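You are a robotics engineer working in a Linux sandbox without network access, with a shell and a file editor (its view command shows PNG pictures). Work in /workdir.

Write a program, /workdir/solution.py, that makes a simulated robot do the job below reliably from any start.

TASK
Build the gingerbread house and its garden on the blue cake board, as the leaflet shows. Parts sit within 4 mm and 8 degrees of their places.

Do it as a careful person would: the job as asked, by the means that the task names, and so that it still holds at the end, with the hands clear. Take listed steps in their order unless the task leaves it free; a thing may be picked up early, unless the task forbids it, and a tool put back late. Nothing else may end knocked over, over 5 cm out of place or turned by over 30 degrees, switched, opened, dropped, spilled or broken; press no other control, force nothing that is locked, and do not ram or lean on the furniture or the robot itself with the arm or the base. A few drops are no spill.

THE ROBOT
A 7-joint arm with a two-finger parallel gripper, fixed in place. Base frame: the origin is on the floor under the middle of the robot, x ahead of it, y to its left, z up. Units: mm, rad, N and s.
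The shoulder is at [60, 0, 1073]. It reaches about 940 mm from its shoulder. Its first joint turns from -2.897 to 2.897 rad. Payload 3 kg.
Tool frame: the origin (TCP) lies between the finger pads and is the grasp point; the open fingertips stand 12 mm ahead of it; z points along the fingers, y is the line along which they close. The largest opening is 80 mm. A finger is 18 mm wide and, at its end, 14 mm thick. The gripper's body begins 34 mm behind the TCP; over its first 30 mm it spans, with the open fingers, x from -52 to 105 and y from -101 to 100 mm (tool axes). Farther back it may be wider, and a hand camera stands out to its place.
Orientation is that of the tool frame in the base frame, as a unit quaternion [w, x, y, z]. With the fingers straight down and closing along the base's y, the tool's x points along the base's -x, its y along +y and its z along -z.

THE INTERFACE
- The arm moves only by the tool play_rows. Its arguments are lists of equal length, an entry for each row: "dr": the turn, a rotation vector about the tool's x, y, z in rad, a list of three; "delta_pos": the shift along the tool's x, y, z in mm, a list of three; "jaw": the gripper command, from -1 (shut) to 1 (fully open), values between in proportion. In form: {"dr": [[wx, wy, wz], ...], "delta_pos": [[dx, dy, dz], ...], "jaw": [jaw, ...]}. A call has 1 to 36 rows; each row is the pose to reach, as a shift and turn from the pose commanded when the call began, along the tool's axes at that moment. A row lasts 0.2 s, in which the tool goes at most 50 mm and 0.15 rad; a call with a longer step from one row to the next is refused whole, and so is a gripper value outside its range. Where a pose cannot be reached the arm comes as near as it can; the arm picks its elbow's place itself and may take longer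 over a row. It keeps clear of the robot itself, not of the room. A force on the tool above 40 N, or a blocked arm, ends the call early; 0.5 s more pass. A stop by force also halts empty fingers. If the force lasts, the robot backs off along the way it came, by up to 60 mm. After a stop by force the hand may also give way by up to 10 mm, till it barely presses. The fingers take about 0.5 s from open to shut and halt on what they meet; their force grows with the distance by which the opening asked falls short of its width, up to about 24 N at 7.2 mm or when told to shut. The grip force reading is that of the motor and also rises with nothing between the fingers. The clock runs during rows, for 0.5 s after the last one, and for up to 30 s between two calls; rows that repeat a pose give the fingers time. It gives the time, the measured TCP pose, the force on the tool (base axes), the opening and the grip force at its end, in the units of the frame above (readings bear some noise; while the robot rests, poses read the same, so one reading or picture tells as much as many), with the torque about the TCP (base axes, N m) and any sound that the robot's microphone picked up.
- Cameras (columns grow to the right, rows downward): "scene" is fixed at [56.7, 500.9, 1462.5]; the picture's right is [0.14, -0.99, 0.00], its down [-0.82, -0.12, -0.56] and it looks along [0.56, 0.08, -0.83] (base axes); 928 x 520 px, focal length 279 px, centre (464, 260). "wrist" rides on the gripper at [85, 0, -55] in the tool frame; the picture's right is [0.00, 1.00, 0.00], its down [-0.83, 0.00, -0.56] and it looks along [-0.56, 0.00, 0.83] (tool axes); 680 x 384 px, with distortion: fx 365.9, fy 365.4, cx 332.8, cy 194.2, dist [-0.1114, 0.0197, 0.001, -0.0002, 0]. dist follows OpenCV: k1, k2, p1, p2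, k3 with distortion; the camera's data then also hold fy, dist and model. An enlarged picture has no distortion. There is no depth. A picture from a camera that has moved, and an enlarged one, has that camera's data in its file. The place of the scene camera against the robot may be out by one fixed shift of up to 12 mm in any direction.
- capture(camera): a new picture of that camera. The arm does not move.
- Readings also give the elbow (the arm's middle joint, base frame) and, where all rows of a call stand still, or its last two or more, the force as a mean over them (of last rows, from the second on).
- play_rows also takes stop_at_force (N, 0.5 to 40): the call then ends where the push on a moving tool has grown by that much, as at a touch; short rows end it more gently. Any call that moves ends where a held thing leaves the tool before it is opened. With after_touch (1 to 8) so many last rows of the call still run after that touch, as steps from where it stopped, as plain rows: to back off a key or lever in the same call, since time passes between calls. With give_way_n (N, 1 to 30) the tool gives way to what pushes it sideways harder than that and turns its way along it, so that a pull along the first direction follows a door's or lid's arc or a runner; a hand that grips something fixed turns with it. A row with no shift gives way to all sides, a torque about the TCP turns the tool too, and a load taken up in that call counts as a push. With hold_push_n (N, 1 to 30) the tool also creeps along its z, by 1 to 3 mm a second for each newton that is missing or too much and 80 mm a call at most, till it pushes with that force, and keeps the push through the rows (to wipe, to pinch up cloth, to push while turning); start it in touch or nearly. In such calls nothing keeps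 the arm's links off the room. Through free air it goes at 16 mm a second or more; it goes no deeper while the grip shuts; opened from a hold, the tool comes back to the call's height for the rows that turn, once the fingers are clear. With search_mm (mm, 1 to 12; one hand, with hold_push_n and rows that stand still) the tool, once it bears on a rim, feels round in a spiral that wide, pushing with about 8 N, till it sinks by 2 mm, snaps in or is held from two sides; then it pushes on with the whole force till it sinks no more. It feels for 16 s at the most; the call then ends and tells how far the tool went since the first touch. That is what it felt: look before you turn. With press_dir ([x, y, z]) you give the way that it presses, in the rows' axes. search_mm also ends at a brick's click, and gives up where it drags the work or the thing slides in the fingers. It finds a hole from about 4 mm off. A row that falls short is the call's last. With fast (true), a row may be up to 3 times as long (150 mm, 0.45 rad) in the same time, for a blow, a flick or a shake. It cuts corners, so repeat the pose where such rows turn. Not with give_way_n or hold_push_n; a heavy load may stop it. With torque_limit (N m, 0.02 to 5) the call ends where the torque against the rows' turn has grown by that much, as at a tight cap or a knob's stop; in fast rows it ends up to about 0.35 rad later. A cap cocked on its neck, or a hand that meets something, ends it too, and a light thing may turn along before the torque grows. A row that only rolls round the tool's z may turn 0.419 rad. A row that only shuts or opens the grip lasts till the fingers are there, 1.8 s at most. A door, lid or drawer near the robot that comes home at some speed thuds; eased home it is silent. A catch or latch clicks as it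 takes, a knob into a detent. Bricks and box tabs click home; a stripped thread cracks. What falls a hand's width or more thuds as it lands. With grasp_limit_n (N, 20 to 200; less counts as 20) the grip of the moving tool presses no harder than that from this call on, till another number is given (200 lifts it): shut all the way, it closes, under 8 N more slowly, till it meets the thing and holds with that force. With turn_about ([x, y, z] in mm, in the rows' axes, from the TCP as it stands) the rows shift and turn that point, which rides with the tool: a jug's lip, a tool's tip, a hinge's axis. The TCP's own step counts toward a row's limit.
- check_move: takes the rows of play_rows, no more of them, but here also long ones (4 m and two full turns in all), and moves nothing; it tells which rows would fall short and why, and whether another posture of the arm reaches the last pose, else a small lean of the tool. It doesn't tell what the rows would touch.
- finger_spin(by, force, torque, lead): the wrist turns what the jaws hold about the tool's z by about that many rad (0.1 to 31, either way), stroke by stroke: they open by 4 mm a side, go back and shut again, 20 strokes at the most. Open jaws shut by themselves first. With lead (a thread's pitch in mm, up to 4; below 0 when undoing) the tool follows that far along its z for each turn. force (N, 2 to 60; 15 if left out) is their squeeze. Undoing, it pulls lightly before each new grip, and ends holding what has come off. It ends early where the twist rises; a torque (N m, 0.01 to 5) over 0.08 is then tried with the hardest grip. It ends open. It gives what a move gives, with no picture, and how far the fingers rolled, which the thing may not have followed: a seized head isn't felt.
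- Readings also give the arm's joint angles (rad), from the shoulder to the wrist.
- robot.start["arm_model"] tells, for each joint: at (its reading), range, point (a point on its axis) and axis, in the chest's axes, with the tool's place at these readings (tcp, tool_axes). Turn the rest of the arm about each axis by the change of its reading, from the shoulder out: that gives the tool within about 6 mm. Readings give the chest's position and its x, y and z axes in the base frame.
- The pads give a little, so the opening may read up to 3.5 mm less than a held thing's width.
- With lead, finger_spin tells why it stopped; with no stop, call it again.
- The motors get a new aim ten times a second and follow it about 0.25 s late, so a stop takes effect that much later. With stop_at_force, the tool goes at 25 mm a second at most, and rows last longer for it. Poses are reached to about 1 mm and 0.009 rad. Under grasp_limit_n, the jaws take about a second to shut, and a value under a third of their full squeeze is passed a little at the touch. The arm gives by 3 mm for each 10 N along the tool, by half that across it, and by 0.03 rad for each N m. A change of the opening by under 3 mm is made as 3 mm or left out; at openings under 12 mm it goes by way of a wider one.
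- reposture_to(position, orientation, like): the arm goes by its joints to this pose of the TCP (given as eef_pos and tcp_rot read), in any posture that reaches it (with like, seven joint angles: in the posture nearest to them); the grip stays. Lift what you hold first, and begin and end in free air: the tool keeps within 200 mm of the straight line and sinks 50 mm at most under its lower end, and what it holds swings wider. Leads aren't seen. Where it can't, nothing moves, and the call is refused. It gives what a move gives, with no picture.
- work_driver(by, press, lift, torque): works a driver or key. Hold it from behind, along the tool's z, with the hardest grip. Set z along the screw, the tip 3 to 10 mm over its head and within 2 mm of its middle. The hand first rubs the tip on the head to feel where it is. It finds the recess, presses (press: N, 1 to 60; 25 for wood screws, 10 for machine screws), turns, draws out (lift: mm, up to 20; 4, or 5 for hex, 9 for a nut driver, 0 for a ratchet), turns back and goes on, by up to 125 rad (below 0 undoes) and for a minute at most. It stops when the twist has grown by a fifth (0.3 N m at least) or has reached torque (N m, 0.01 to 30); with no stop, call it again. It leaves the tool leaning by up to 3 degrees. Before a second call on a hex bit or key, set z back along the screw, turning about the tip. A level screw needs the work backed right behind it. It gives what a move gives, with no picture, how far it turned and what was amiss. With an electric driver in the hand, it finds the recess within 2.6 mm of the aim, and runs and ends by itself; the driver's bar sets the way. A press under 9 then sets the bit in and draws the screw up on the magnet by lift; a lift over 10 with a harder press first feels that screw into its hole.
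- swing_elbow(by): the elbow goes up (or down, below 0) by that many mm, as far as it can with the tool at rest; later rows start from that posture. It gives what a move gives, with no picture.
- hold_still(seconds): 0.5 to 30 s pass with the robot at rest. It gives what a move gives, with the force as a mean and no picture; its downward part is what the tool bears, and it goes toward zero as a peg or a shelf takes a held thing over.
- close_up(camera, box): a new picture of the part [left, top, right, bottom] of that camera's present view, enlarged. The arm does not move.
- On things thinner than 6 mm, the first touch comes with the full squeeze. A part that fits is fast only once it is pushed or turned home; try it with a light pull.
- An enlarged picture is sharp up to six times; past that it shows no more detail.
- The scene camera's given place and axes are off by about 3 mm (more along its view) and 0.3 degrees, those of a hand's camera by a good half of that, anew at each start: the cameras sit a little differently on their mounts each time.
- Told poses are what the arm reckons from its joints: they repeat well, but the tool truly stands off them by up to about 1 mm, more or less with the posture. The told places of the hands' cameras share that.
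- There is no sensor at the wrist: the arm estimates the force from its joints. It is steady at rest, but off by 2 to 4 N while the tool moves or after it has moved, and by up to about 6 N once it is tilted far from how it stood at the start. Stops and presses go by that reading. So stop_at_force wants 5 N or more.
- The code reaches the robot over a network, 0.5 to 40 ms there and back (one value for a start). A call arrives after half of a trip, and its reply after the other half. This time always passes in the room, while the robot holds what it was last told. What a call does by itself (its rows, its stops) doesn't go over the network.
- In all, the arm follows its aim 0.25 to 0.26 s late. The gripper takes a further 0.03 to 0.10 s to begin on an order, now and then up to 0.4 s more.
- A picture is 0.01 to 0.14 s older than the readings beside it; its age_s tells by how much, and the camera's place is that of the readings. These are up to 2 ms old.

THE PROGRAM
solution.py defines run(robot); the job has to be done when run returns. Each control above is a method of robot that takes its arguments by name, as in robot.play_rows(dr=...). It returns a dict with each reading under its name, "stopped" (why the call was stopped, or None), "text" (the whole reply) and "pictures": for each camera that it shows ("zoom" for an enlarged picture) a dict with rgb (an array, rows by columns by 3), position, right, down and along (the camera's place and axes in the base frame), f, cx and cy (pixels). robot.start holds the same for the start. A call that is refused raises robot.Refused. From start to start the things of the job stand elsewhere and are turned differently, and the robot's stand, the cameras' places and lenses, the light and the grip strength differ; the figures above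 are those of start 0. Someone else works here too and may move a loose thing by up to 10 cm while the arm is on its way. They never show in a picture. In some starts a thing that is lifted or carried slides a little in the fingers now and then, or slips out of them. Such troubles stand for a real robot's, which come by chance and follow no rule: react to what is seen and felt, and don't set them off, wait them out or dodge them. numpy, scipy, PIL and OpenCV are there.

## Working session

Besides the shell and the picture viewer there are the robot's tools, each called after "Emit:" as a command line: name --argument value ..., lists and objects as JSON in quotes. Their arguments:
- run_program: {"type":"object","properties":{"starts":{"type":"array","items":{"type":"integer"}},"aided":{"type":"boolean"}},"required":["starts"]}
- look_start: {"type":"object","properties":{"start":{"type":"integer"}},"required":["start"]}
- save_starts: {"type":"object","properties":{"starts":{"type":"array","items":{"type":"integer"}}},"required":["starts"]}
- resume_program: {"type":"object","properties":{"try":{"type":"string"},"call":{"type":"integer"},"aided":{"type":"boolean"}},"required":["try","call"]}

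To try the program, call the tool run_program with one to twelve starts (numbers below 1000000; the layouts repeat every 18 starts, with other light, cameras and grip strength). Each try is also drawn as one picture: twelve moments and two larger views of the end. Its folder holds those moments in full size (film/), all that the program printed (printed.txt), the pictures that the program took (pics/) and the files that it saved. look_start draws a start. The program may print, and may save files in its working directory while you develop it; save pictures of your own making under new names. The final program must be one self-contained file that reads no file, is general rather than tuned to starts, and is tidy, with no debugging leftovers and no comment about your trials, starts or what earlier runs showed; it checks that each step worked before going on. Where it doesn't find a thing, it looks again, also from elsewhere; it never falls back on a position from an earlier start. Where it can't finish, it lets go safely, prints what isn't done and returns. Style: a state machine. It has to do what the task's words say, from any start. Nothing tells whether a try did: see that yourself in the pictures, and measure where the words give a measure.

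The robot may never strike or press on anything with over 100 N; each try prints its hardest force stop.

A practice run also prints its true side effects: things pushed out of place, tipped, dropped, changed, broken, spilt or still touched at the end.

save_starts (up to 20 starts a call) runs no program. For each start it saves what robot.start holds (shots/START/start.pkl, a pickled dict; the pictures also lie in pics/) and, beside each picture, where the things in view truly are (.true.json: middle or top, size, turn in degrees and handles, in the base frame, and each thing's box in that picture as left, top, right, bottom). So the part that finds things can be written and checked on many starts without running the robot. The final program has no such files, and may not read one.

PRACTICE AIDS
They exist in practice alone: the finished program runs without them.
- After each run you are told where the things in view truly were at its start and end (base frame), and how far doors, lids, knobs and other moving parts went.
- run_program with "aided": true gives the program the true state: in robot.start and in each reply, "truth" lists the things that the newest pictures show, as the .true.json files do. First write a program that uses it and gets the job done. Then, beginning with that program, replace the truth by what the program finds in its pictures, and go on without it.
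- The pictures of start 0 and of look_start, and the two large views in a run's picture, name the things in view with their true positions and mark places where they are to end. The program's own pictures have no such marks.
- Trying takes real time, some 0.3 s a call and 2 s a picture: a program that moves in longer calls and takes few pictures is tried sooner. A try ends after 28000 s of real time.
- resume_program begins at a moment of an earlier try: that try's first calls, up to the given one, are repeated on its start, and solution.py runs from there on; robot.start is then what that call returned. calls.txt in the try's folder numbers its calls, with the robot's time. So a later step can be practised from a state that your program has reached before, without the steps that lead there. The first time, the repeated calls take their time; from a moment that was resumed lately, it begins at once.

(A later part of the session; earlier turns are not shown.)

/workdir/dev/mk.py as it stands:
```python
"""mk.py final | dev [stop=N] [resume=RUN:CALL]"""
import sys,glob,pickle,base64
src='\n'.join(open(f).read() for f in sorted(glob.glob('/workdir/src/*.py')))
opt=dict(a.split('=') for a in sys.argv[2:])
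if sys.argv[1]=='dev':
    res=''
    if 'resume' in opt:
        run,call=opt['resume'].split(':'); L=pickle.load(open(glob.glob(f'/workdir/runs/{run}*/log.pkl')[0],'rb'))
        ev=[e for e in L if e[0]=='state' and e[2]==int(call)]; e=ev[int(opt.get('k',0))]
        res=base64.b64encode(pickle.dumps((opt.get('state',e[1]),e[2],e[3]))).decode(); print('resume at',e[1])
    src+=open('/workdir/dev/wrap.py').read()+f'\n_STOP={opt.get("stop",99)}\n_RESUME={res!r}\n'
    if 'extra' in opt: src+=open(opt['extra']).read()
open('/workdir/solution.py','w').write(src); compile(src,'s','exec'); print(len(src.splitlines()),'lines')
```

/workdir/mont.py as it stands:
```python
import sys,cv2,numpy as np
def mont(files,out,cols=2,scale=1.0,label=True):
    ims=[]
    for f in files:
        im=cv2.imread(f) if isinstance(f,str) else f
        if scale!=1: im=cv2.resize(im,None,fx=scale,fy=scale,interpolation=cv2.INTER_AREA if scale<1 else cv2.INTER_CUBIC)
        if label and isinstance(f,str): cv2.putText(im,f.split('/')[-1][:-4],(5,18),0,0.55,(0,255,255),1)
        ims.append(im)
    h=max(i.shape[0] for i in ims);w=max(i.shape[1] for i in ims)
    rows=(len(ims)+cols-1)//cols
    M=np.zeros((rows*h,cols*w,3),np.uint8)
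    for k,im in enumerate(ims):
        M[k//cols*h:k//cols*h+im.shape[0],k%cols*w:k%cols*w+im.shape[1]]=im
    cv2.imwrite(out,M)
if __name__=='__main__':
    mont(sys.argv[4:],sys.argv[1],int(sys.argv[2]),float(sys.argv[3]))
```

Emit:
run_program --starts '[300,301,302,303,304,305,306,307,308,309,310,311]'

```text
start 300: the program ran to its end; ended at 1326 s after 894 calls; force stops 0; side effects: none; picture: runs/051_start300/film.png
truly, at the start (base frame, mm): cake board middle [423.0, 475.0, 754.0], turned -49.0 degrees; gingerbread gable middle [256.0, 719.0, 802.0], turned -47.0 degrees; gingerbread wall middle [165.0, 739.0, 779.0], turned -47.0 degrees; gingerbread roof middle [637.0, 346.0, 757.0], turned -44.0 degrees; dark tree biscuit middle [71.0, 685.0, 785.0], turned -47.0 degrees; pale tree biscuit middle [110.0, 721.0, 789.0], turned -47.0 degrees; fence wafer middle [33.0, 648.0, 767.0], turned -47.0 degrees; candy stick middle [186.0, 561.0, 778.0], turned -47.0 degrees; gingerbread gable middle [268.0, 785.0, 802.0], turned -47.0 degrees; gingerbread wall middle [242.0, 657.0, 779.0], turned -47.0 degrees; gingerbread roof middle [716.0, 270.0, 757.0], turned -44.0 degrees; dark tree biscuit middle [133.0, 619.0, 785.0], turned -47.0 degrees; pale tree biscuit middle [171.0, 655.0, 789.0], turned -47.0 degrees; fence wafer middle [94.0, 582.0, 767.0], turned -47.0 degrees; candy stick middle [225.0, 597.0, 778.0], turned -47.0 degrees; chocolate door middle [147.0, 525.0, 773.0], turned -47.0 degrees
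truly, at the end (base frame, mm): cake board middle [423.0, 475.0, 754.0], turned -49.0 degrees; gingerbread gable middle [422.0, 474.0, 806.0], turned -49.0 degrees; gingerbread roof middle [426.0, 533.0, 843.0], turned 131.0 degrees; dark tree biscuit middle [334.0, 539.0, 789.0], turned 42.0 degrees; pale tree biscuit middle [334.0, 540.0, 793.0], turned -48.0 degrees; fence wafer middle [406.0, 356.0, 771.0], turned 131.0 degrees; candy stick middle [338.0, 432.0, 782.0], turned 19.0 degrees; gingerbread gable middle [484.0, 529.0, 806.0], turned -49.0 degrees; gingerbread roof middle [481.0, 470.0, 843.0], turned -49.0 degrees; dark tree biscuit middle [475.0, 378.0, 789.0], turned -138.0 degrees; pale tree biscuit middle [475.0, 378.0, 793.0], turned 132.0 degrees; fence wafer middle [302.0, 473.0, 771.0], turned -49.0 degrees; candy stick middle [370.0, 396.0, 782.0], turned -140.0 degrees; chocolate door middle [407.0, 461.0, 777.0], turned 132.0 degrees; biscuit chimney middle [454.0, 502.0, 877.0], turned 131.0 degrees; gumdrop middle [354.0, 475.0, 765.0], turned 86.0 degrees
The house and its garden are built.

start 301: the program ran to its end; ended at 1270 s after 837 calls; force stops 1, the hardest at 40 N; side effects: none; picture: runs/051_start301/film.png
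truly, at the start (base frame, mm): cake board middle [510.0, 302.0, 754.0], turned -48.0 degrees; gingerbread gable middle [366.0, 542.0, 802.0], turned -45.0 degrees; gingerbread wall middle [274.0, 559.0, 779.0], turned -45.0 degrees; gingerbread roof middle [746.0, 174.0, 757.0], turned -47.0 degrees; dark tree biscuit middle [182.0, 501.0, 785.0], turned -45.0 degrees; pale tree biscuit middle [220.0, 538.0, 789.0], turned -45.0 degrees; fence wafer middle [145.0, 463.0, 767.0], turned -45.0 degrees; candy stick middle [301.0, 382.0, 778.0], turned -45.0 degrees; gingerbread gable middle [375.0, 608.0, 802.0], turned -45.0 degrees; gingerbread wall middle [354.0, 479.0, 779.0], turned -45.0 degrees; gingerbread roof middle [821.0, 94.0, 757.0], turned -47.0 degrees; dark tree biscuit middle [246.0, 437.0, 785.0], turned -45.0 degrees; pale tree biscuit middle [284.0, 474.0, 789.0], turned -45.0 degrees; fence wafer middle [209.0, 400.0, 767.0], turned -45.0 degrees; candy stick middle [339.0, 419.0, 778.0], turned -45.0 degrees; chocolate door middle [264.0, 344.0, 773.0], turned -45.0 degrees
truly, at the end (base frame, mm): cake board middle [510.0, 302.0, 754.0], turned -48.0 degrees; gingerbread gable middle [509.0, 301.0, 806.0], turned -48.0 degrees; gingerbread wall middle [505.0, 367.0, 783.0], turned -138.0 degrees; gingerbread roof middle [569.0, 298.0, 843.0], turned -48.0 degrees; dark tree biscuit middle [564.0, 206.0, 789.0], turned -138.0 degrees; pale tree biscuit middle [563.0, 206.0, 793.0], turned 132.0 degrees; fence wafer middle [494.0, 183.0, 771.0], turned 132.0 degrees; candy stick middle [426.0, 259.0, 782.0], turned -72.0 degrees; gingerbread gable middle [571.0, 357.0, 806.0], turned -48.0 degrees; gingerbread roof middle [513.0, 360.0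, 843.0], turned 132.0 degrees; dark tree biscuit middle [420.0, 365.0, 789.0], turned 42.0 degrees; pale tree biscuit middle [420.0, 364.0, 793.0], turned 132.0 degrees; fence wafer middle [390.0, 299.0, 771.0], turned 132.0 degrees; candy stick middle [458.0, 223.0, 782.0], turned 178.0 degrees; chocolate door middle [494.0, 288.0, 777.0], turned 132.0 degrees; biscuit chimney middle [541.0, 330.0, 877.0], turned -48.0 degrees
The house and its garden are built.

start 302: the program ran to its end; ended at 1308 s after 924 calls; force stops 0; side effects: none; picture: runs/051_start302/film.png
truly, at the start (base frame, mm): cake board middle [455.0, 456.0, 754.0], turned 52.0 degrees; gingerbread gable middle [287.0, 687.0, 802.0], turned -46.0 degrees; gingerbread wall middle [196.0, 704.0, 779.0], turned -46.0 degrees; gingerbread roof middle [677.0, 316.0, 757.0], turned -45.0 degrees; dark tree biscuit middle [103.0, 647.0, 785.0], turned -46.0 degrees; pale tree biscuit middle [141.0, 684.0, 789.0], turned -46.0 degrees; fence wafer middle [65.0, 610.0, 767.0], turned -46.0 degrees; candy stick middle [221.0, 527.0, 778.0], turned -46.0 degrees; gingerbread gable middle [296.0, 752.0, 802.0], turned -46.0 degrees; gingerbread wall middle [274.0, 624.0, 779.0], turned -46.0 degrees; gingerbread roof middle [754.0, 237.0, 757.0], turned -45.0 degrees; dark tree biscuit middle [166.0, 583.0, 785.0], turned -46.0 degrees; pale tree biscuit middle [204.0, 620.0, 789.0], turned -46.0 degrees; fence wafer middle [128.0, 545.0, 767.0], turned -46.0 degrees; candy stick middle [259.0, 564.0, 778.0], turned -46.0 degrees; chocolate door middle [183.0, 490.0, 773.0], turned -46.0 degrees
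truly, at the end (base frame, mm): cake board middle [455.0, 456.0, 754.0], turned 52.0 degrees; gingerbread gable middle [456.0, 455.0, 806.0], turned -128.0 degrees; gingerbread wall middle [392.0, 440.0, 783.0], turned -38.0 degrees; gingerbread roof middle [398.0, 447.0, 843.0], turned -128.0 degrees; dark tree biscuit middle [540.0, 524.0, 789.0], turned -38.0 degrees; pale tree biscuit middle [409.0, 356.0, 793.0], turned 52.0 degrees; fence wafer middle [575.0, 460.0, 771.0], turned -128.0 degrees; candy stick middle [512.0, 380.0, 782.0], turned 29.0 degrees; gingerbread gable middle [390.0, 506.0, 806.0], turned 52.0 degrees; gingerbread wall middle [454.0, 521.0, 783.0], turned -38.0 degrees; gingerbread roof middle [449.0, 513.0, 843.0], turned 52.0 degrees; dark tree biscuit middle [408.0, 356.0, 789.0], turned 142.0 degrees; pale tree biscuit middle [540.0, 524.0, 793.0], turned -128.0 degrees; fence wafer middle [479.0, 338.0, 771.0], turned -128.0 degrees; candy stick middle [542.0, 418.0, 782.0], turned -16.0 degrees; chocolate door middle [472.0, 442.0, 777.0], turned -128.0 degrees
The house and its garden are built.

start 303: the program ran to its end; ended at 1308 s after 672 calls; force stops 0; side effects: house gable0 broken; house chimney broken; picture: runs/051_start303/film.png
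truly, at the start (base frame, mm): cake board middle [440.0, 515.0, 754.0], turned -43.0 degrees; gingerbread gable middle [295.0, 756.0, 802.0], turned -47.0 degrees; gingerbread wall middle [205.0, 775.0, 779.0], turned -47.0 degrees; gingerbread roof middle [691.0, 378.0, 757.0], turned -43.0 degrees; dark tree biscuit middle [111.0, 719.0, 785.0], turned -47.0 degrees; pale tree biscuit middle [150.0, 756.0, 789.0], turned -47.0 degrees; fence wafer middle [73.0, 683.0, 767.0], turned -47.0 degrees; candy stick middle [227.0, 597.0, 778.0], turned -47.0 degrees; gingerbread gable middle [306.0, 821.0, 802.0], turned -47.0 degrees; gingerbread wall middle [282.0, 693.0, 779.0], turned -47.0 degrees; gingerbread roof middle [771.0, 303.0, 757.0], turned -43.0 degrees; dark tree biscuit middle [173.0, 654.0, 785.0], turned -47.0 degrees; pale tree biscuit middle [211.0, 690.0, 789.0], turned -47.0 degrees; fence wafer middle [135.0, 617.0, 767.0], turned -47.0 degrees; candy stick middle [265.0, 634.0, 778.0], turned -47.0 degrees; chocolate door middle [188.0, 561.0, 773.0], turned -47.0 degrees
truly, at the end (base frame, mm): cake board middle [442.0, 517.0, 754.0], turned -44.0 degrees; gingerbread gable middle [441.0, 515.0, 806.0], turned -44.0 degrees; gingerbread roof middle [500.0, 517.0, 843.0], turned -44.0 degrees; dark tree biscuit middle [111.0, 719.0, 785.0], turned -47.0 degrees; pale tree biscuit middle [150.0, 756.0, 789.0], turned -47.0 degrees; fence wafer middle [72.0, 683.0, 767.0], turned -47.0 degrees; candy stick middle [226.0, 597.0, 778.0], turned -47.0 degrees; gingerbread gable middle [499.0, 576.0, 806.0], turned -44.0 degrees; gingerbread wall middle [507.0, 511.0, 783.0], turned -134.0 degrees; gingerbread roof middle [440.0, 575.0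, 843.0], turned 136.0 degrees; dark tree biscuit middle [173.0, 654.0, 785.0], turned -47.0 degrees; pale tree biscuit middle [211.0, 690.0, 789.0], turned -47.0 degrees; fence wafer middle [134.0, 617.0, 767.0], turned -47.0 degrees; candy stick middle [265.0, 634.0, 778.0], turned -47.0 degrees; chocolate door middle [427.0, 502.0, 777.0], turned 136.0 degrees; biscuit chimney middle [-17642.0, 6117.0, -59977.0], turned 49.0 degrees
Not done: chimney, dark tree, dark tree, pale tree, pale tree, orange gumdrop, purple gumdrop, yellow gumdrop, fence, fence, candy stick, candy stick

start 304: the program ran to its end; ended at 1278 s after 887 calls; force stops 0; side effects: none; picture: runs/051_start304/film.png
truly, at the start (base frame, mm): cake board middle [498.0, 461.0, 754.0], turned -46.0 degrees; gingerbread gable middle [282.0, 695.0, 802.0], turned -44.0 degrees; gingerbread wall middle [190.0, 709.0, 779.0], turned -44.0 degrees; gingerbread roof middle [698.0, 311.0, 757.0], turned -46.0 degrees; dark tree biscuit middle [100.0, 649.0, 785.0], turned -44.0 degrees; pale tree biscuit middle [136.0, 688.0, 789.0], turned -44.0 degrees; fence wafer middle [63.0, 611.0, 767.0], turned -44.0 degrees; candy stick middle [221.0, 533.0, 778.0], turned -44.0 degrees; gingerbread gable middle [290.0, 761.0, 802.0], turned -44.0 degrees; gingerbread wall middle [271.0, 632.0, 779.0], turned -44.0 degrees; gingerbread roof middle [775.0, 232.0, 757.0], turned -46.0 degrees; dark tree biscuit middle [165.0, 587.0, 785.0], turned -44.0 degrees; pale tree biscuit middle [202.0, 625.0, 789.0], turned -44.0 degrees; fence wafer middle [128.0, 549.0, 767.0], turned -44.0 degrees; candy stick middle [258.0, 572.0, 778.0], turned -44.0 degrees; chocolate door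 middle [185.0, 495.0, 773.0], turned -44.0 degrees
truly, at the end (base frame, mm): cake board middle [498.0, 461.0, 754.0], turned -46.0 degrees; gingerbread gable middle [496.0, 460.0, 806.0], turned -46.0 degrees; gingerbread roof middle [555.0, 458.0, 843.0], turned -47.0 degrees; dark tree biscuit middle [405.0, 521.0, 789.0], turned 44.0 degrees; pale tree biscuit middle [405.0, 521.0, 793.0], turned -46.0 degrees; fence wafer middle [376.0, 455.0, 771.0], turned 134.0 degrees; candy stick middle [447.0, 380.0, 782.0], turned -143.0 degrees; gingerbread gable middle [557.0, 518.0, 806.0], turned -46.0 degrees; gingerbread roof middle [497.0, 519.0, 843.0], turned 133.0 degrees; dark tree biscuit middle [554.0, 367.0, 789.0], turned -136.0 degrees; pale tree biscuit middle [554.0, 367.0, 793.0], turned 134.0 degrees; fence wafer middle [484.0, 342.0, 771.0], turned 134.0 degrees; candy stick middle [414.0, 415.0, 782.0], turned 21.0 degrees; chocolate door middle [481.0, 447.0, 777.0], turned 134.0 degrees; biscuit chimney middle [526.0, 489.0, 877.0], turned -47.0 degrees; gumdrop middle [428.0, 459.0, 765.0], turned -44.0 degrees
The house and its garden are built.

start 305: the program ran to its end; ended at 1258 s after 866 calls; force stops 0; side effects: none; picture: runs/051_start305/film.png
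truly, at the start (base frame, mm): cake board middle [517.0, 428.0, 754.0], turned -40.0 degrees; gingerbread gable middle [324.0, 662.0, 802.0], turned -44.0 degrees; gingerbread wall middle [233.0, 677.0, 779.0], turned -44.0 degrees; gingerbread roof middle [725.0, 263.0, 757.0], turned -50.0 degrees; dark tree biscuit middle [142.0, 618.0, 785.0], turned -44.0 degrees; pale tree biscuit middle [179.0, 656.0, 789.0], turned -44.0 degrees; fence wafer middle [105.0, 580.0, 767.0], turned -44.0 degrees; candy stick middle [262.0, 500.0, 778.0], turned -44.0 degrees; gingerbread gable middle [333.0, 727.0, 802.0], turned -44.0 degrees; gingerbread wall middle [313.0, 599.0, 779.0], turned -44.0 degrees; gingerbread roof middle [796.0, 179.0, 757.0], turned -50.0 degrees; dark tree biscuit middle [206.0, 555.0, 785.0], turned -44.0 degrees; pale tree biscuit middle [243.0, 593.0, 789.0], turned -44.0 degrees; fence wafer middle [169.0, 517.0, 767.0], turned -44.0 degrees; candy stick middle [299.0, 538.0, 778.0], turned -44.0 degrees; chocolate door middle [225.0, 463.0, 773.0], turned -44.0 degrees
truly, at the end (base frame, mm): cake board middle [517.0, 428.0, 754.0], turned -40.0 degrees; gingerbread gable middle [516.0, 427.0, 806.0], turned -40.0 degrees; gingerbread wall middle [504.0, 493.0, 783.0], turned -130.0 degrees; gingerbread roof middle [574.0, 431.0, 843.0], turned -41.0 degrees; dark tree biscuit middle [419.0, 478.0, 789.0], turned 50.0 degrees; pale tree biscuit middle [583.0, 339.0, 793.0], turned 139.0 degrees; fence wafer middle [517.0, 307.0, 771.0], turned 140.0 degrees; candy stick middle [476.0, 343.0, 782.0], turned -108.0 degrees; gingerbread gable middle [570.0, 491.0, 806.0], turned -41.0 degrees; gingerbread wall middle [583.0, 426.0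, 783.0], turned -130.0 degrees; gingerbread roof middle [511.0, 486.0, 843.0], turned 140.0 degrees; dark tree biscuit middle [582.0, 339.0, 789.0], turned -130.0 degrees; pale tree biscuit middle [419.0, 477.0, 793.0], turned 140.0 degrees; fence wafer middle [399.0, 408.0, 771.0], turned 139.0 degrees; candy stick middle [439.0, 374.0, 782.0], turned -39.0 degrees; chocolate door middle [503.0, 412.0, 777.0], turned 140.0 degrees
The house and its garden are built.

start 306: the program ran to its end; ended at 1307 s after 881 calls; force stops 0; side effects: none; picture: runs/051_start306/film.png
truly, at the start (base frame, mm): cake board middle [362.0, 427.0, 754.0], turned -51.0 degrees; gingerbread gable middle [189.0, 648.0, 802.0], turned -45.0 degrees; gingerbread wall middle [98.0, 665.0, 779.0], turned -45.0 degrees; gingerbread roof middle [551.0, 262.0, 757.0], turned -43.0 degrees; dark tree biscuit middle [6.0, 607.0, 785.0], turned -45.0 degrees; pale tree biscuit middle [43.0, 644.0, 789.0], turned -45.0 degrees; fence wafer middle [-32.0, 569.0, 767.0], turned -45.0 degrees; candy stick middle [124.0, 488.0, 778.0], turned -45.0 degrees; gingerbread gable middle [198.0, 714.0, 802.0], turned -45.0 degrees; gingerbread wall middle [177.0, 585.0, 779.0], turned -45.0 degrees; gingerbread roof middle [631.0, 187.0, 757.0], turned -43.0 degrees; dark tree biscuit middle [69.0, 543.0, 785.0], turned -45.0 degrees; pale tree biscuit middle [107.0, 581.0, 789.0], turned -45.0 degrees; fence wafer middle [32.0, 506.0, 767.0], turned -45.0 degrees; candy stick middle [162.0, 525.0, 778.0], turned -45.0 degrees; chocolate door middle [87.0, 450.0, 773.0], turned -45.0 degrees
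truly, at the end (base frame, mm): cake board middle [362.0, 427.0, 754.0], turned -51.0 degrees; gingerbread gable middle [361.0, 426.0, 806.0], turned -51.0 degrees; gingerbread wall middle [360.0, 492.0, 783.0], turned 39.0 degrees; gingerbread roof middle [368.0, 485.0, 843.0], turned 129.0 degrees; dark tree biscuit middle [276.0, 494.0, 789.0], turned 39.0 degrees; pale tree biscuit middle [409.0, 328.0, 793.0], turned -52.0 degrees; fence wafer middle [242.0, 430.0, 771.0], turned -51.0 degrees; candy stick middle [275.0, 388.0, 782.0], turned 83.0 degrees; gingerbread gable middle [426.0, 478.0, 806.0], turned -51.0 degrees; gingerbread roof middle [420.0, 419.0, 843.0], turned -51.0 degrees; dark tree biscuit middle [409.0, 328.0, 789.0], turned -142.0 degrees; pale tree biscuit middle [276.0, 494.0, 793.0], turned 129.0 degrees; fence wafer middle [339.0, 308.0, 771.0], turned 129.0 degrees; candy stick middle [305.0, 351.0, 782.0], turned -51.0 degrees; chocolate door middle [345.0, 414.0, 777.0], turned 129.0 degrees; biscuit chimney middle [394.0, 452.0, 877.0], turned -51.0 degrees
The house and its garden are built.

start 307: the program ran to its end; ended at 1209 s after 813 calls; force stops 0; side effects: none; picture: runs/051_start307/film.png
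truly, at the start (base frame, mm): cake board middle [573.0, 422.0, 754.0], turned -43.0 degrees; gingerbread gable middle [399.0, 647.0, 802.0], turned -44.0 degrees; gingerbread wall middle [308.0, 661.0, 779.0], turned -44.0 degrees; gingerbread roof middle [779.0, 256.0, 757.0], turned -52.0 degrees; dark tree biscuit middle [217.0, 601.0, 785.0], turned -44.0 degrees; pale tree biscuit middle [254.0, 640.0, 789.0], turned -44.0 degrees; fence wafer middle [180.0, 563.0, 767.0], turned -44.0 degrees; candy stick middle [339.0, 485.0, 778.0], turned -44.0 degrees; gingerbread gable middle [407.0, 713.0, 802.0], turned -44.0 degrees; gingerbread wall middle [389.0, 584.0, 779.0], turned -44.0 degrees; gingerbread roof middle [847.0, 170.0, 757.0], turned -52.0 degrees; dark tree biscuit middle [282.0, 539.0, 785.0], turned -44.0 degrees; pale tree biscuit middle [319.0, 577.0, 789.0], turned -44.0 degrees; fence wafer middle [246.0, 501.0, 767.0], turned -44.0 degrees; candy stick middle [375.0, 524.0, 778.0], turned -44.0 degrees; chocolate door middle [302.0, 447.0, 773.0], turned -44.0 degrees
truly, at the end (base frame, mm): cake board middle [573.0, 422.0, 754.0], turned -43.0 degrees; gingerbread gable middle [572.0, 421.0, 806.0], turned -43.0 degrees; gingerbread wall middle [563.0, 487.0, 783.0], turned -133.0 degrees; gingerbread roof middle [631.0, 423.0, 843.0], turned -43.0 degrees; dark tree biscuit middle [478.0, 478.0, 789.0], turned 47.0 degrees; pale tree biscuit middle [478.0, 478.0, 793.0], turned 137.0 degrees; fence wafer middle [453.0, 409.0, 771.0], turned 137.0 degrees; candy stick middle [527.0, 339.0, 782.0], turned -135.0 degrees; gingerbread gable middle [629.0, 482.0, 806.0], turned -43.0 degrees; gingerbread roof middle [570.0, 481.0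, 843.0], turned 137.0 degrees; dark tree biscuit middle [634.0, 331.0, 789.0], turned -133.0 degrees; pale tree biscuit middle [634.0, 332.0, 793.0], turned 137.0 degrees; fence wafer middle [567.0, 302.0, 771.0], turned 137.0 degrees; candy stick middle [492.0, 372.0, 782.0], turned 2.0 degrees; chocolate door middle [558.0, 407.0, 777.0], turned 137.0 degrees; biscuit chimney middle [600.0, 452.0, 877.0], turned 137.0 degrees
The house and its garden are built.

start 308: the program ran to its end; ended at 1336 s after 908 calls; force stops 0; side effects: none; picture: runs/051_start308/film.png
truly, at the start (base frame, mm): cake board middle [502.0, 350.0, 754.0], turned -53.0 degrees; gingerbread gable middle [330.0, 578.0, 802.0], turned -48.0 degrees; gingerbread wall middle [239.0, 598.0, 779.0], turned -48.0 degrees; gingerbread roof middle [718.0, 219.0, 757.0], turned -43.0 degrees; dark tree biscuit middle [145.0, 544.0, 785.0], turned -48.0 degrees; pale tree biscuit middle [184.0, 580.0, 789.0], turned -48.0 degrees; fence wafer middle [106.0, 508.0, 767.0], turned -48.0 degrees; candy stick middle [259.0, 420.0, 778.0], turned -48.0 degrees; gingerbread gable middle [342.0, 643.0, 802.0], turned -48.0 degrees; gingerbread wall middle [315.0, 515.0, 779.0], turned -48.0 degrees; gingerbread roof middle [798.0, 144.0, 757.0], turned -43.0 degrees; dark tree biscuit middle [206.0, 478.0, 785.0], turned -48.0 degrees; pale tree biscuit middle [245.0, 513.0, 789.0], turned -48.0 degrees; fence wafer middle [167.0, 442.0, 767.0], turned -48.0 degrees; candy stick middle [298.0, 456.0, 778.0], turned -48.0 degrees; chocolate door middle [219.0, 384.0, 773.0], turned -48.0 degrees
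truly, at the end (base frame, mm): cake board middle [502.0, 350.0, 754.0], turned -53.0 degrees; gingerbread gable middle [501.0, 349.0, 806.0], turned -53.0 degrees; gingerbread wall middle [504.0, 416.0, 783.0], turned -143.0 degrees; gingerbread roof middle [560.0, 340.0, 843.0], turned -53.0 degrees; dark tree biscuit middle [547.0, 249.0, 789.0], turned -143.0 degrees; pale tree biscuit middle [547.0, 249.0, 793.0], turned 127.0 degrees; fence wafer middle [382.0, 357.0, 771.0], turned 127.0 degrees; candy stick middle [443.0, 275.0, 782.0], turned -145.0 degrees; gingerbread gable middle [568.0, 399.0, 806.0], turned -53.0 degrees; gingerbread wall middle [566.0, 333.0, 783.0], turned -143.0 degrees; gingerbread roof middle [509.0, 407.0, 843.0], turned 127.0 degrees; dark tree biscuit middle [418.0, 421.0, 789.0], turned 37.0 degrees; pale tree biscuit middle [418.0, 421.0, 793.0], turned 127.0 degrees; fence wafer middle [476.0, 232.0, 771.0], turned 127.0 degrees; candy stick middle [414.0, 313.0, 782.0], turned 105.0 degrees; chocolate door middle [485.0, 337.0, 777.0], turned 127.0 degrees
The house and its garden are built.

start 309: the program ran to its end; ended at 1235 s after 830 calls; force stops 0; side effects: none; picture: runs/051_start309/film.png
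truly, at the start (base frame, mm): cake board middle [477.0, 347.0, 754.0], turned -44.0 degrees; gingerbread gable middle [325.0, 592.0, 802.0], turned -44.0 degrees; gingerbread wall middle [233.0, 607.0, 779.0], turned -44.0 degrees; gingerbread roof middle [706.0, 198.0, 757.0], turned -50.0 degrees; dark tree biscuit middle [142.0, 548.0, 785.0], turned -44.0 degrees; pale tree biscuit middle [179.0, 586.0, 789.0], turned -44.0 degrees; fence wafer middle [105.0, 510.0, 767.0], turned -44.0 degrees; candy stick middle [263.0, 431.0, 778.0], turned -44.0 degrees; gingerbread gable middle [333.0, 658.0, 802.0], turned -44.0 degrees; gingerbread wall middle [314.0, 529.0, 779.0], turned -44.0 degrees; gingerbread roof middle [777.0, 114.0, 757.0], turned -50.0 degrees; dark tree biscuit middle [207.0, 485.0, 785.0], turned -44.0 degrees; pale tree biscuit middle [244.0, 523.0, 789.0], turned -44.0 degrees; fence wafer middle [170.0, 447.0, 767.0], turned -44.0 degrees; candy stick middle [300.0, 469.0, 778.0], turned -44.0 degrees; chocolate door middle [226.0, 393.0, 773.0], turned -44.0 degrees
truly, at the end (base frame, mm): cake board middle [477.0, 347.0, 754.0], turned -44.0 degrees; gingerbread gable middle [476.0, 346.0, 806.0], turned -44.0 degrees; gingerbread roof middle [534.0, 346.0, 843.0], turned -44.0 degrees; dark tree biscuit middle [537.0, 255.0, 789.0], turned -134.0 degrees; pale tree biscuit middle [537.0, 256.0, 793.0], turned 136.0 degrees; fence wafer middle [469.0, 227.0, 771.0], turned 136.0 degrees; candy stick middle [431.0, 265.0, 782.0], turned -89.0 degrees; gingerbread gable middle [534.0, 406.0, 806.0], turned -44.0 degrees; gingerbread roof middle [475.0, 406.0, 843.0], turned 136.0 degrees; dark tree biscuit middle [383.0, 403.0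, 789.0], turned 46.0 degrees; pale tree biscuit middle [382.0, 403.0, 793.0], turned 136.0 degrees; fence wafer middle [357.0, 335.0, 771.0], turned 136.0 degrees; candy stick middle [396.0, 298.0, 782.0], turned 137.0 degrees; chocolate door middle [463.0, 332.0, 777.0], turned 136.0 degrees; biscuit chimney middle [504.0, 376.0, 877.0], turned -44.0 degrees; gumdrop middle [407.0, 341.0, 765.0], turned 115.0 degrees
The house and its garden are built.

start 310: the program ran to its end; ended at 940 s after 529 calls; force stops 0; side effects: house tree low0 broken; picture: runs/051_start310/film.png
truly, at the start (base frame, mm): cake board middle [397.0, 374.0, 754.0], turned -44.0 degrees; gingerbread gable middle [260.0, 662.0, 802.0], turned -49.0 degrees; gingerbread wall middle [170.0, 685.0, 779.0], turned -49.0 degrees; gingerbread roof middle [647.0, 283.0, 757.0], turned -43.0 degrees; dark tree biscuit middle [74.0, 634.0, 785.0], turned -49.0 degrees; pale tree biscuit middle [114.0, 668.0, 789.0], turned -49.0 degrees; fence wafer middle [34.0, 599.0, 767.0], turned -49.0 degrees; candy stick middle [185.0, 507.0, 778.0], turned -49.0 degrees; gingerbread gable middle [274.0, 727.0, 802.0], turned -49.0 degrees; gingerbread wall middle [244.0, 600.0, 779.0], turned -49.0 degrees; gingerbread roof middle [727.0, 208.0, 757.0], turned -43.0 degrees; dark tree biscuit middle [133.0, 566.0, 785.0], turned -49.0 degrees; pale tree biscuit middle [173.0, 600.0, 789.0], turned -49.0 degrees; fence wafer middle [93.0, 531.0, 767.0], turned -49.0 degrees; candy stick middle [225.0, 541.0, 778.0], turned -49.0 degrees; chocolate door middle [144.0, 472.0, 773.0], turned -49.0 degrees
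truly, at the end (base frame, mm): cake board middle [397.0, 374.0, 754.0], turned -44.0 degrees; gingerbread gable middle [453.0, 433.0, 806.0], turned -44.0 degrees; gingerbread wall middle [388.0, 438.0, 783.0], turned -134.0 degrees; gingerbread roof middle [394.0, 432.0, 843.0], turned 136.0 degrees; dark tree biscuit middle [-10607.0, -1061.0, -59965.0], turned -49.0 degrees; pale tree biscuit middle [115.0, 668.0, 789.0], turned -49.0 degrees; fence wafer middle [35.0, 599.0, 767.0], turned -49.0 degrees; candy stick middle [185.0, 507.0, 778.0], turned -49.0 degrees; gingerbread gable middle [395.0, 373.0, 806.0], turned -44.0 degrees; gingerbread wall middle [462.0, 367.0, 783.0], turned -134.0 degrees; gingerbread roof middle [455.0, 374.0, 843.0], turned -44.0 degrees; dark tree biscuit middle [456.0, 282.0, 789.0], turned -134.0 degrees; pale tree biscuit middle [174.0, 600.0, 789.0], turned -49.0 degrees; fence wafer middle [94.0, 531.0, 767.0], turned -49.0 degrees; candy stick middle [225.0, 541.0, 778.0], turned -49.0 degrees; chocolate door middle [382.0, 358.0, 777.0], turned 136.0 degrees
Not done: dark tree, pale tree, pale tree, orange gumdrop, purple gumdrop, yellow gumdrop, fence, fence, candy stick, candy stick

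start 311: the program ran to its end; ended at 1267 s after 847 calls; force stops 0; side effects: none; picture: runs/051_start311/film.png
truly, at the start (base frame, mm): cake board middle [506.0, 340.0, 754.0], turned -39.0 degrees; gingerbread gable middle [330.0, 578.0, 802.0], turned -45.0 degrees; gingerbread wall middle [239.0, 594.0, 779.0], turned -45.0 degrees; gingerbread roof middle [710.0, 194.0, 757.0], turned -48.0 degrees; dark tree biscuit middle [147.0, 536.0, 785.0], turned -45.0 degrees; pale tree biscuit middle [185.0, 573.0, 789.0], turned -45.0 degrees; fence wafer middle [110.0, 499.0, 767.0], turned -45.0 degrees; candy stick middle [266.0, 417.0, 778.0], turned -45.0 degrees; gingerbread gable middle [339.0, 643.0, 802.0], turned -45.0 degrees; gingerbread wall middle [318.0, 515.0, 779.0], turned -45.0 degrees; gingerbread roof middle [783.0, 112.0, 757.0], turned -48.0 degrees; dark tree biscuit middle [211.0, 472.0, 785.0], turned -45.0 degrees; pale tree biscuit middle [248.0, 510.0, 789.0], turned -45.0 degrees; fence wafer middle [173.0, 435.0, 767.0], turned -45.0 degrees; candy stick middle [303.0, 455.0, 778.0], turned -45.0 degrees; chocolate door middle [228.0, 380.0, 773.0], turned -45.0 degrees
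truly, at the end (base frame, mm): cake board middle [506.0, 340.0, 754.0], turned -39.0 degrees; gingerbread gable middle [505.0, 339.0, 806.0], turned -39.0 degrees; gingerbread wall middle [492.0, 404.0, 783.0], turned -129.0 degrees; gingerbread roof middle [564.0, 344.0, 843.0], turned -39.0 degrees; dark tree biscuit middle [573.0, 252.0, 789.0], turned -129.0 degrees; pale tree biscuit middle [407.0, 387.0, 793.0], turned 140.0 degrees; fence wafer middle [508.0, 219.0, 771.0], turned 141.0 degrees; candy stick middle [467.0, 253.0, 782.0], turned 163.0 degrees; gingerbread gable middle [558.0, 403.0, 806.0], turned -39.0 degrees; gingerbread roof middle [499.0, 398.0, 843.0], turned 141.0 degrees; dark tree biscuit middle [407.0, 388.0, 789.0], turned 51.0 degrees; pale tree biscuit middle [573.0, 252.0, 793.0], turned 140.0 degrees; fence wafer middle [387.0, 318.0, 771.0], turned 141.0 degrees; candy stick middle [429.0, 284.0, 782.0], turned -106.0 degrees; chocolate door middle [492.0, 323.0, 777.0], turned 141.0 degrees; biscuit chimney middle [532.0, 371.0, 877.0], turned 141.0 degrees
The house and its garden are built.
```

```bash
cd /workdir; ls runs/051_start303; cat dev/fin.py | head -40; cat dev/pc.py; head -20 runs/051_start303/calls.txt; cat runs/051_start303/printed.txt | head
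```

```text
calls.txt
film
film.png
pics
printed.txt
solution.py
"""offline views of a run that has no log"""
from rep import *
class Fin:
    def __init__(s,run):
        s.dir=glob.glob(f'/workdir/runs/{run}*')[0]
        calls=[int(l.split()[0]) for l in open(s.dir+'/calls.txt') if 'close_up' in l]
        s.files=dict(zip(calls,sorted(glob.glob(s.dir+'/pics/*zoom.png'),key=lambda f:int(os.path.basename(f).split('_')[0]))))
        s.corr,s.gains=np.eye(4),np.ones(3); s.calls=calls
    def view(s,i,width=40):
        f=s.files[i]; p=json.load(open(f[:-3]+'json')); p['rgb']=np.array(Image.open(f).convert('RGB'))
        v=View(p,None,s.corr,s.gains); v.id=i
        w=next(c for c in s.calls[::-1] if c<=i and json.load(open(s.files[c][:-3]+'json'))['f']<400)
        q=json.load(open(s.files[w][:-3]+'json')); R=Rotation.from_matrix(np.c_[q['right'],q['down'],q['along']]).as_matrix()
        v.hand=Body(hand_shape(width),pose(q['position'],R)@inverse(CAMERA)); return v
    def start(s):
        f=f'/workdir/data/fin_{os.path.basename(s.dir)}.pkl'; t=Table()
        if not os.path.exists(f):
            c=s.calls[1:]; V=[s.view(c[0],80)]; assert t.locate(t.board,V,V[0].on_level(V[0].middle[None],750)[0],600)
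            s.gains=white_balance(t.board,V); V=[s.view(i,80) for i in c[:7]]; m=t.board.centre
            t.locate(t.leaflet,V[:2],m,450); fit(t.board,V[:1]+V[2:5],t.bodies,FLAT,10); s.corr=calibrate(t.board,V[:1]+V[2:5],t.bodies)
            V=[s.view(i,80) for i in c[:7]]; V=V[:1]+V[5:]
            for b in (t.rack,*t.riders(None),t.tray): t.locate(b,V,m,600)
            t.map_cloth(V); B=t.bodies
            pickle.dump((s.corr,s.gains,t.cloth,[(b.local,B.index(b.carrier) if b.carrier else None,b.T) for b in B]),open(f,'wb'))
        s.corr,s.gains,cloth,snap=pickle.load(open(f,'rb')); t=Run.table(None,snap); t.cloth=cloth; return t
def built(t,n):
    S=[x for st in leaflet_steps(t.board) for x in st]; used=[]
    for x in S[:n]:
        p=next(p for p in t.parts if p.name==x.name and p not in used); p.put(x.T,t.board); x.part=p; used.append(p)
    return S
def st(p): return '%s c%s tilt %.0f dir %s'%(p.name,np.round(p.centre,1),np.degrees(np.arccos(min(p.T[2,2],1))),np.round(p.T[:2,2],2))
"""pc.py RUN cols scale call... : raw pictures of these close_up calls -> /workdir/m.png"""
import sys,glob,cv2
sys.path.insert(0,'/workdir')
from mont import mont
d=glob.glob(f'/workdir/runs/{sys.argv[1]}*')[0]
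calls=[int(l.split()[0]) for l in open(d+'/calls.txt') if 'close_up' in l]
pics=sorted(glob.glob(d+'/pics/*zoom.png'),key=lambda f:int(f.split('/')[-1].split('_')[0]))
print(len(calls),len(pics))
m=dict(zip(calls,pics)); ims=[]
for c in sys.argv[4:]:
    im=cv2.imread(m[int(c)]); cv2.putText(im,c,(5,22),0,0.8,(0,255,255),2); ims.append(im)
mont(ims,'/workdir/m.png',int(sys.argv[2]),float(sys.argv[3]))
1 0.1 s close_up
2 2.9 s play_rows
3 3.0 s check_move
4 7.1 s play_rows
5 7.1 s close_up
6 9.2 s check_move
7 12.1 s play_rows
8 12.1 s close_up
9 15.6 s check_move
10 18.3 s play_rows
11 18.3 s close_up
12 19.8 s check_move
13 23.7 s play_rows
14 23.8 s close_up
15 23.8 s check_move
16 28.9 s play_rows
17 29.0 s close_up
18 29.1 s check_move
19 34.2 s play_rows
20 35.6 s swing_elbow
Not done: chimney, dark tree, dark tree, pale tree, pale tree, orange gumdrop, purple gumdrop, yellow gumdrop, fence, fence, candy stick, candy stick
```

View /workdir/runs/051_start303/film.png

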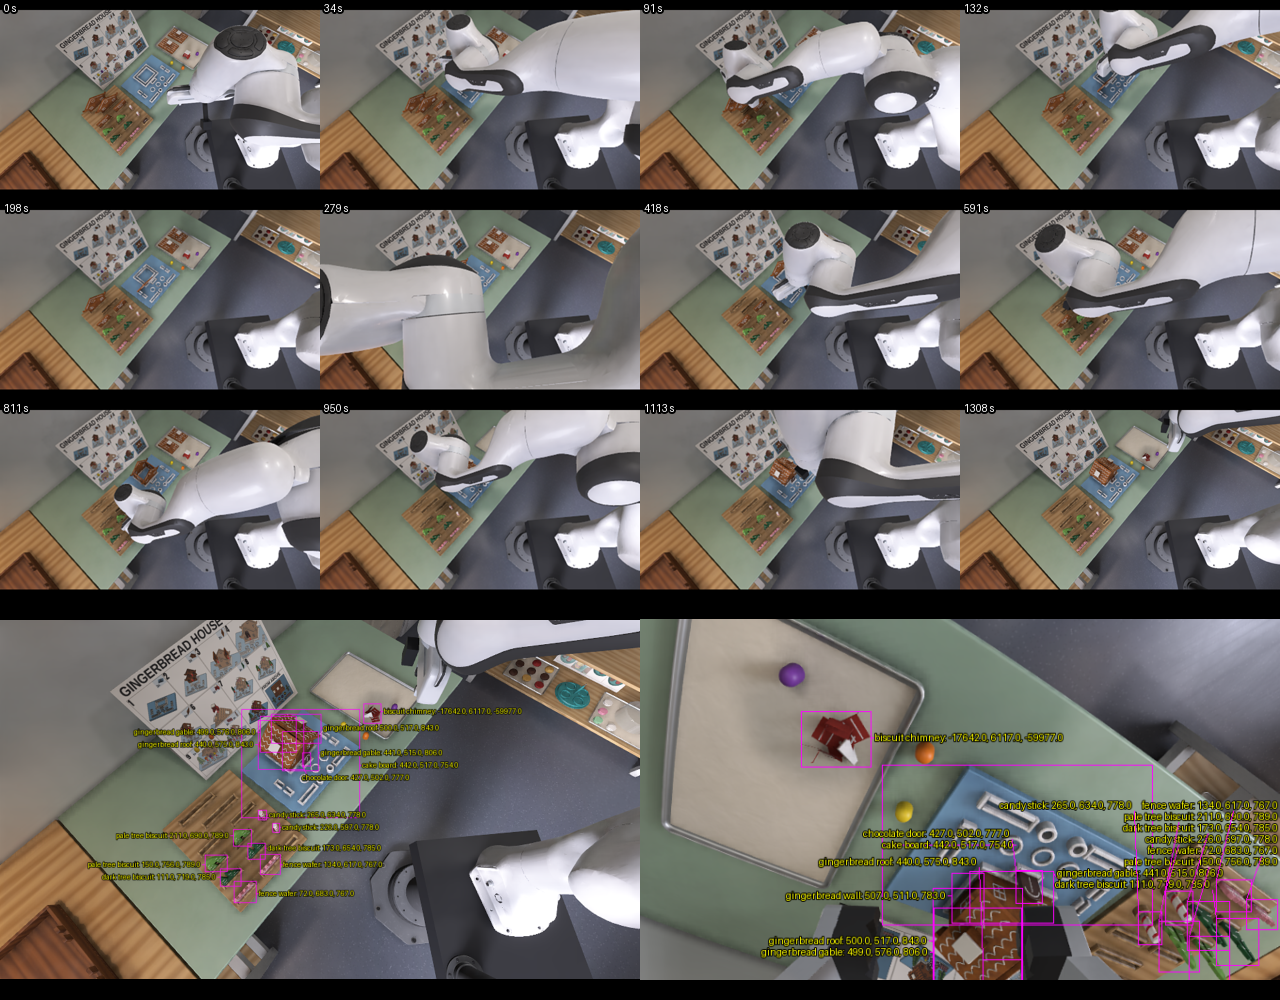

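```bash
cd /workdir; grep close_up runs/051_start303/calls.txt | awk '{printf "%s@%d ",$1,$2}'; echo; echo;  grep close_up runs/051_start310/calls.txt | awk '{printf "%s@%d ",$1,$2}'; python3 dev/mk.py dev
```

```text
1@0 5@7 8@12 11@18 14@23 17@29 21@35 24@42 27@48 32@77 33@77 35@79 45@94 47@97 52@103 58@110 60@113 65@120 70@132 71@132 76@141 77@141 81@153 84@157 88@164 91@183 94@187 97@191 100@202 101@202 104@208 105@208 110@224 111@224 113@225 125@244 127@246 131@252 136@263 137@263 141@271 142@271 145@279 148@283 151@287 154@300 155@300 158@306 159@306 165@327 167@328 172@343 175@347 178@354 181@373 182@373 185@379 186@379 192@402 194@403 199@418 202@422 205@429 208@445 209@445 212@450 213@450 218@468 220@469 230@489 233@494 236@500 239@518 240@518 243@524 244@524 250@548 252@549 253@549 259@564 262@568 265@575 268@593 269@593 272@599 273@599 279@621 281@622 292@642 294@644 297@649 302@659 303@659 307@667 308@667 313@677 314@677 316@679 325@694 327@697 332@705 335@710 337@713 343@723 344@723 348@731 349@731 354@740 355@740 357@741 369@758 371@761 374@767 377@772 379@776 384@785 385@785 389@793 390@793 395@804 396@804 398@805 399@805 410@826 411@826 413@831 414@831 416@834 417@834 423@848 424@848 427@854 428@854 433@860 434@860 436@862 437@862 446@875 448@878 453@885 458@893 459@893 462@898 463@898 469@910 470@910 472@912 485@936 487@939 490@944 495@957 496@957 501@968 502@968 508@981 509@981 511@983 512@983 523@999 526@1003 530@1011 534@1031 537@1035 540@1039 544@1050 547@1053 550@1057 553@1060 556@1074 559@1079 563@1090 566@1094 569@1098 572@1106 575@1109 578@1113 581@1116 584@1128 587@1134 591@1145 594@1149 597@1153 600@1160 603@1163 606@1167 609@1171 612@1183 615@1189 619@1200 622@1204 625@1208 628@1217 631@1220 634@1224 637@1227 640@1237 643@1243 646@1253 649@1257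 652@1261 655@1271 658@1274 661@1277 664@1281 667@1293 670@1299 

1@0 5@7 8@12 11@20 15@26 18@31 22@39 25@44 30@76 32@77 44@94 46@96 49@101 54@111 55@112 59@120 60@120 65@128 67@130 76@144 78@147 81@151 86@162 87@162 91@170 92@171 97@179 98@179 100@181 109@195 111@197 115@205 118@210 120@213 125@223 126@223 130@232 131@232 136@240 137@240 139@242 153@260 155@263 158@269 161@274 164@279 169@288 170@288 174@296 175@296 180@306 181@306 183@307 184@307 193@327 194@327 196@332 197@332 200@336 201@336 207@350 208@350 211@356 212@356 217@363 218@363 220@365 221@365 229@379 231@382 233@387 238@396 239@396 242@401 243@401 248@412 249@412 251@414 252@414 263@437 265@440 268@445 274@459 275@459 279@469 280@469 285@481 286@481 288@483 289@483 301@501 303@503 309@510 314@521 315@521 319@529 320@529 325@538 326@538 328@540 329@540 338@556 339@556 341@561 342@561 345@567 346@567 351@575 352@575 356@583 357@583 363@593 364@593 366@595 367@595 379@612 382@616 386@624 389@640 392@643 395@647 399@660 402@663 406@667 410@672 413@686 416@691 420@707 423@711 426@715 430@729 433@733 436@736 440@740 443@752 446@757 449@766 452@770 455@773 459@790 460@790 464@798 465@798 468@809 471@812 475@816 479@830 482@833 485@836 489@841 492@858 493@858 496@864 497@864 501@878 504@881 507@884 510@897 513@900 517@905 521@909 524@923 527@928 2318 lines
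```

Emit:
run_program --starts '[303,310,301]' --aided true

```text
start 303: the program ran to its end; ended at 522 s after 354 calls; force stops 0; side effects: none; picture: runs/052_start303/film.png
truly, at the start (base frame, mm): cake board middle [440.0, 515.0, 754.0], turned -43.0 degrees; gingerbread gable middle [295.0, 756.0, 802.0], turned -47.0 degrees; gingerbread wall middle [205.0, 775.0, 779.0], turned -47.0 degrees; gingerbread roof middle [691.0, 378.0, 757.0], turned -43.0 degrees; dark tree biscuit middle [111.0, 719.0, 785.0], turned -47.0 degrees; pale tree biscuit middle [150.0, 756.0, 789.0], turned -47.0 degrees; fence wafer middle [73.0, 683.0, 767.0], turned -47.0 degrees; candy stick middle [227.0, 597.0, 778.0], turned -47.0 degrees; gingerbread gable middle [306.0, 821.0, 802.0], turned -47.0 degrees; gingerbread wall middle [282.0, 693.0, 779.0], turned -47.0 degrees; gingerbread roof middle [771.0, 303.0, 757.0], turned -43.0 degrees; dark tree biscuit middle [173.0, 654.0, 785.0], turned -47.0 degrees; pale tree biscuit middle [211.0, 690.0, 789.0], turned -47.0 degrees; fence wafer middle [135.0, 617.0, 767.0], turned -47.0 degrees; candy stick middle [265.0, 634.0, 778.0], turned -47.0 degrees; chocolate door middle [188.0, 561.0, 773.0], turned -47.0 degrees
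truly, at the end (base frame, mm): cake board middle [440.0, 515.0, 754.0], turned -43.0 degrees; gingerbread gable middle [439.0, 514.0, 806.0], turned -43.0 degrees; gingerbread wall middle [430.0, 580.0, 783.0], turned 46.0 degrees; gingerbread roof middle [691.0, 378.0, 757.0], turned -43.0 degrees; dark tree biscuit middle [111.0, 719.0, 785.0], turned -47.0 degrees; pale tree biscuit middle [149.0, 756.0, 789.0], turned -47.0 degrees; fence wafer middle [72.0, 683.0, 767.0], turned -47.0 degrees; candy stick middle [226.0, 597.0, 778.0], turned -47.0 degrees; gingerbread gable middle [496.0, 574.0, 806.0], turned -44.0 degrees; gingerbread wall middle [506.0, 509.0, 783.0], turned -133.0 degrees; gingerbread roof middle [771.0, 303.0, 757.0], turned -43.0 degrees; dark tree biscuit middle [173.0, 654.0, 785.0], turned -47.0 degrees; pale tree biscuit middle [211.0, 690.0, 789.0], turned -47.0 degrees; fence wafer middle [134.0, 617.0, 767.0], turned -47.0 degrees; candy stick middle [265.0, 634.0, 778.0], turned -47.0 degrees; chocolate door middle [188.0, 561.0, 773.0], turned -47.0 degrees
Not done: door, roof, roof, chimney, dark tree, dark tree, pale tree, pale tree, orange gumdrop, purple gumdrop, yellow gumdrop, fence, fence, candy stick, candy stick
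real 860 s, sim 522 s, calls 354

start 310: the program ran to its end; ended at 1411 s after 937 calls; force stops 0; side effects: none; picture: runs/052_start310/film.png
truly, at the start (base frame, mm): cake board middle [397.0, 374.0, 754.0], turned -44.0 degrees; gingerbread gable middle [260.0, 662.0, 802.0], turned -49.0 degrees; gingerbread wall middle [170.0, 685.0, 779.0], turned -49.0 degrees; gingerbread roof middle [647.0, 283.0, 757.0], turned -43.0 degrees; dark tree biscuit middle [74.0, 634.0, 785.0], turned -49.0 degrees; pale tree biscuit middle [114.0, 668.0, 789.0], turned -49.0 degrees; fence wafer middle [34.0, 599.0, 767.0], turned -49.0 degrees; candy stick middle [185.0, 507.0, 778.0], turned -49.0 degrees; gingerbread gable middle [274.0, 727.0, 802.0], turned -49.0 degrees; gingerbread wall middle [244.0, 600.0, 779.0], turned -49.0 degrees; gingerbread roof middle [727.0, 208.0, 757.0], turned -43.0 degrees; dark tree biscuit middle [133.0, 566.0, 785.0], turned -49.0 degrees; pale tree biscuit middle [173.0, 600.0, 789.0], turned -49.0 degrees; fence wafer middle [93.0, 531.0, 767.0], turned -49.0 degrees; candy stick middle [225.0, 541.0, 778.0], turned -49.0 degrees; chocolate door middle [144.0, 472.0, 773.0], turned -49.0 degrees
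truly, at the end (base frame, mm): cake board middle [397.0, 374.0, 754.0], turned -44.0 degrees; gingerbread gable middle [454.0, 433.0, 806.0], turned -44.0 degrees; gingerbread wall middle [388.0, 438.0, 783.0], turned -134.0 degrees; gingerbread roof middle [455.0, 373.0, 843.0], turned -44.0 degrees; dark tree biscuit middle [303.0, 430.0, 789.0], turned 47.0 degrees; pale tree biscuit middle [302.0, 429.0, 793.0], turned -44.0 degrees; fence wafer middle [278.0, 361.0, 771.0], turned 136.0 degrees; candy stick middle [316.0, 324.0, 782.0], turned -96.0 degrees; gingerbread gable middle [396.0, 372.0, 806.0], turned -44.0 degrees; gingerbread wall middle [461.0, 366.0, 783.0], turned -134.0 degrees; gingerbread roof middle [395.0, 432.0, 843.0], turned 136.0 degrees; dark tree biscuit middle [456.0, 281.0, 789.0], turned -134.0 degrees; pale tree biscuit middle [457.0, 281.0, 793.0], turned 136.0 degrees; fence wafer middle [389.0, 253.0, 771.0], turned 136.0 degrees; candy stick middle [350.0, 291.0, 782.0], turned -111.0 degrees; chocolate door middle [382.0, 357.0, 777.0], turned 136.0 degrees
The house and its garden are built.
real 2516 s, sim 1412 s, calls 937

start 301: the program ran to its end; ended at 1307 s after 867 calls; force stops 0; side effects: none; picture: runs/052_start301/film.png
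truly, at the start (base frame, mm): cake board middle [510.0, 302.0, 754.0], turned -48.0 degrees; gingerbread gable middle [366.0, 542.0, 802.0], turned -45.0 degrees; gingerbread wall middle [274.0, 559.0, 779.0], turned -45.0 degrees; gingerbread roof middle [746.0, 174.0, 757.0], turned -47.0 degrees; dark tree biscuit middle [182.0, 501.0, 785.0], turned -45.0 degrees; pale tree biscuit middle [220.0, 538.0, 789.0], turned -45.0 degrees; fence wafer middle [145.0, 463.0, 767.0], turned -45.0 degrees; candy stick middle [301.0, 382.0, 778.0], turned -45.0 degrees; gingerbread gable middle [375.0, 608.0, 802.0], turned -45.0 degrees; gingerbread wall middle [354.0, 479.0, 779.0], turned -45.0 degrees; gingerbread roof middle [821.0, 94.0, 757.0], turned -47.0 degrees; dark tree biscuit middle [246.0, 437.0, 785.0], turned -45.0 degrees; pale tree biscuit middle [284.0, 474.0, 789.0], turned -45.0 degrees; fence wafer middle [209.0, 400.0, 767.0], turned -45.0 degrees; candy stick middle [339.0, 419.0, 778.0], turned -45.0 degrees; chocolate door middle [264.0, 344.0, 773.0], turned -45.0 degrees
truly, at the end (base frame, mm): cake board middle [510.0, 302.0, 754.0], turned -48.0 degrees; gingerbread gable middle [509.0, 301.0, 806.0], turned -48.0 degrees; gingerbread wall middle [506.0, 368.0, 783.0], turned -138.0 degrees; gingerbread roof middle [569.0, 298.0, 843.0], turned -48.0 degrees; dark tree biscuit middle [563.0, 206.0, 789.0], turned -138.0 degrees; pale tree biscuit middle [563.0, 205.0, 793.0], turned 132.0 degrees; fence wafer middle [494.0, 183.0, 771.0], turned 132.0 degrees; candy stick middle [426.0, 258.0, 782.0], turned -72.0 degrees; gingerbread gable middle [571.0, 357.0, 806.0], turned -48.0 degrees; gingerbread roof middle [514.0, 361.0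, 843.0], turned 132.0 degrees; dark tree biscuit middle [421.0, 365.0, 789.0], turned 42.0 degrees; pale tree biscuit middle [421.0, 364.0, 793.0], turned 132.0 degrees; fence wafer middle [390.0, 298.0, 771.0], turned 132.0 degrees; candy stick middle [458.0, 223.0, 782.0], turned 19.0 degrees; chocolate door middle [494.0, 288.0, 777.0], turned 132.0 degrees; biscuit chimney middle [541.0, 330.0, 877.0], turned -48.0 degrees
The house and its garden are built.
real 2367 s, sim 1307 s, calls 867
```

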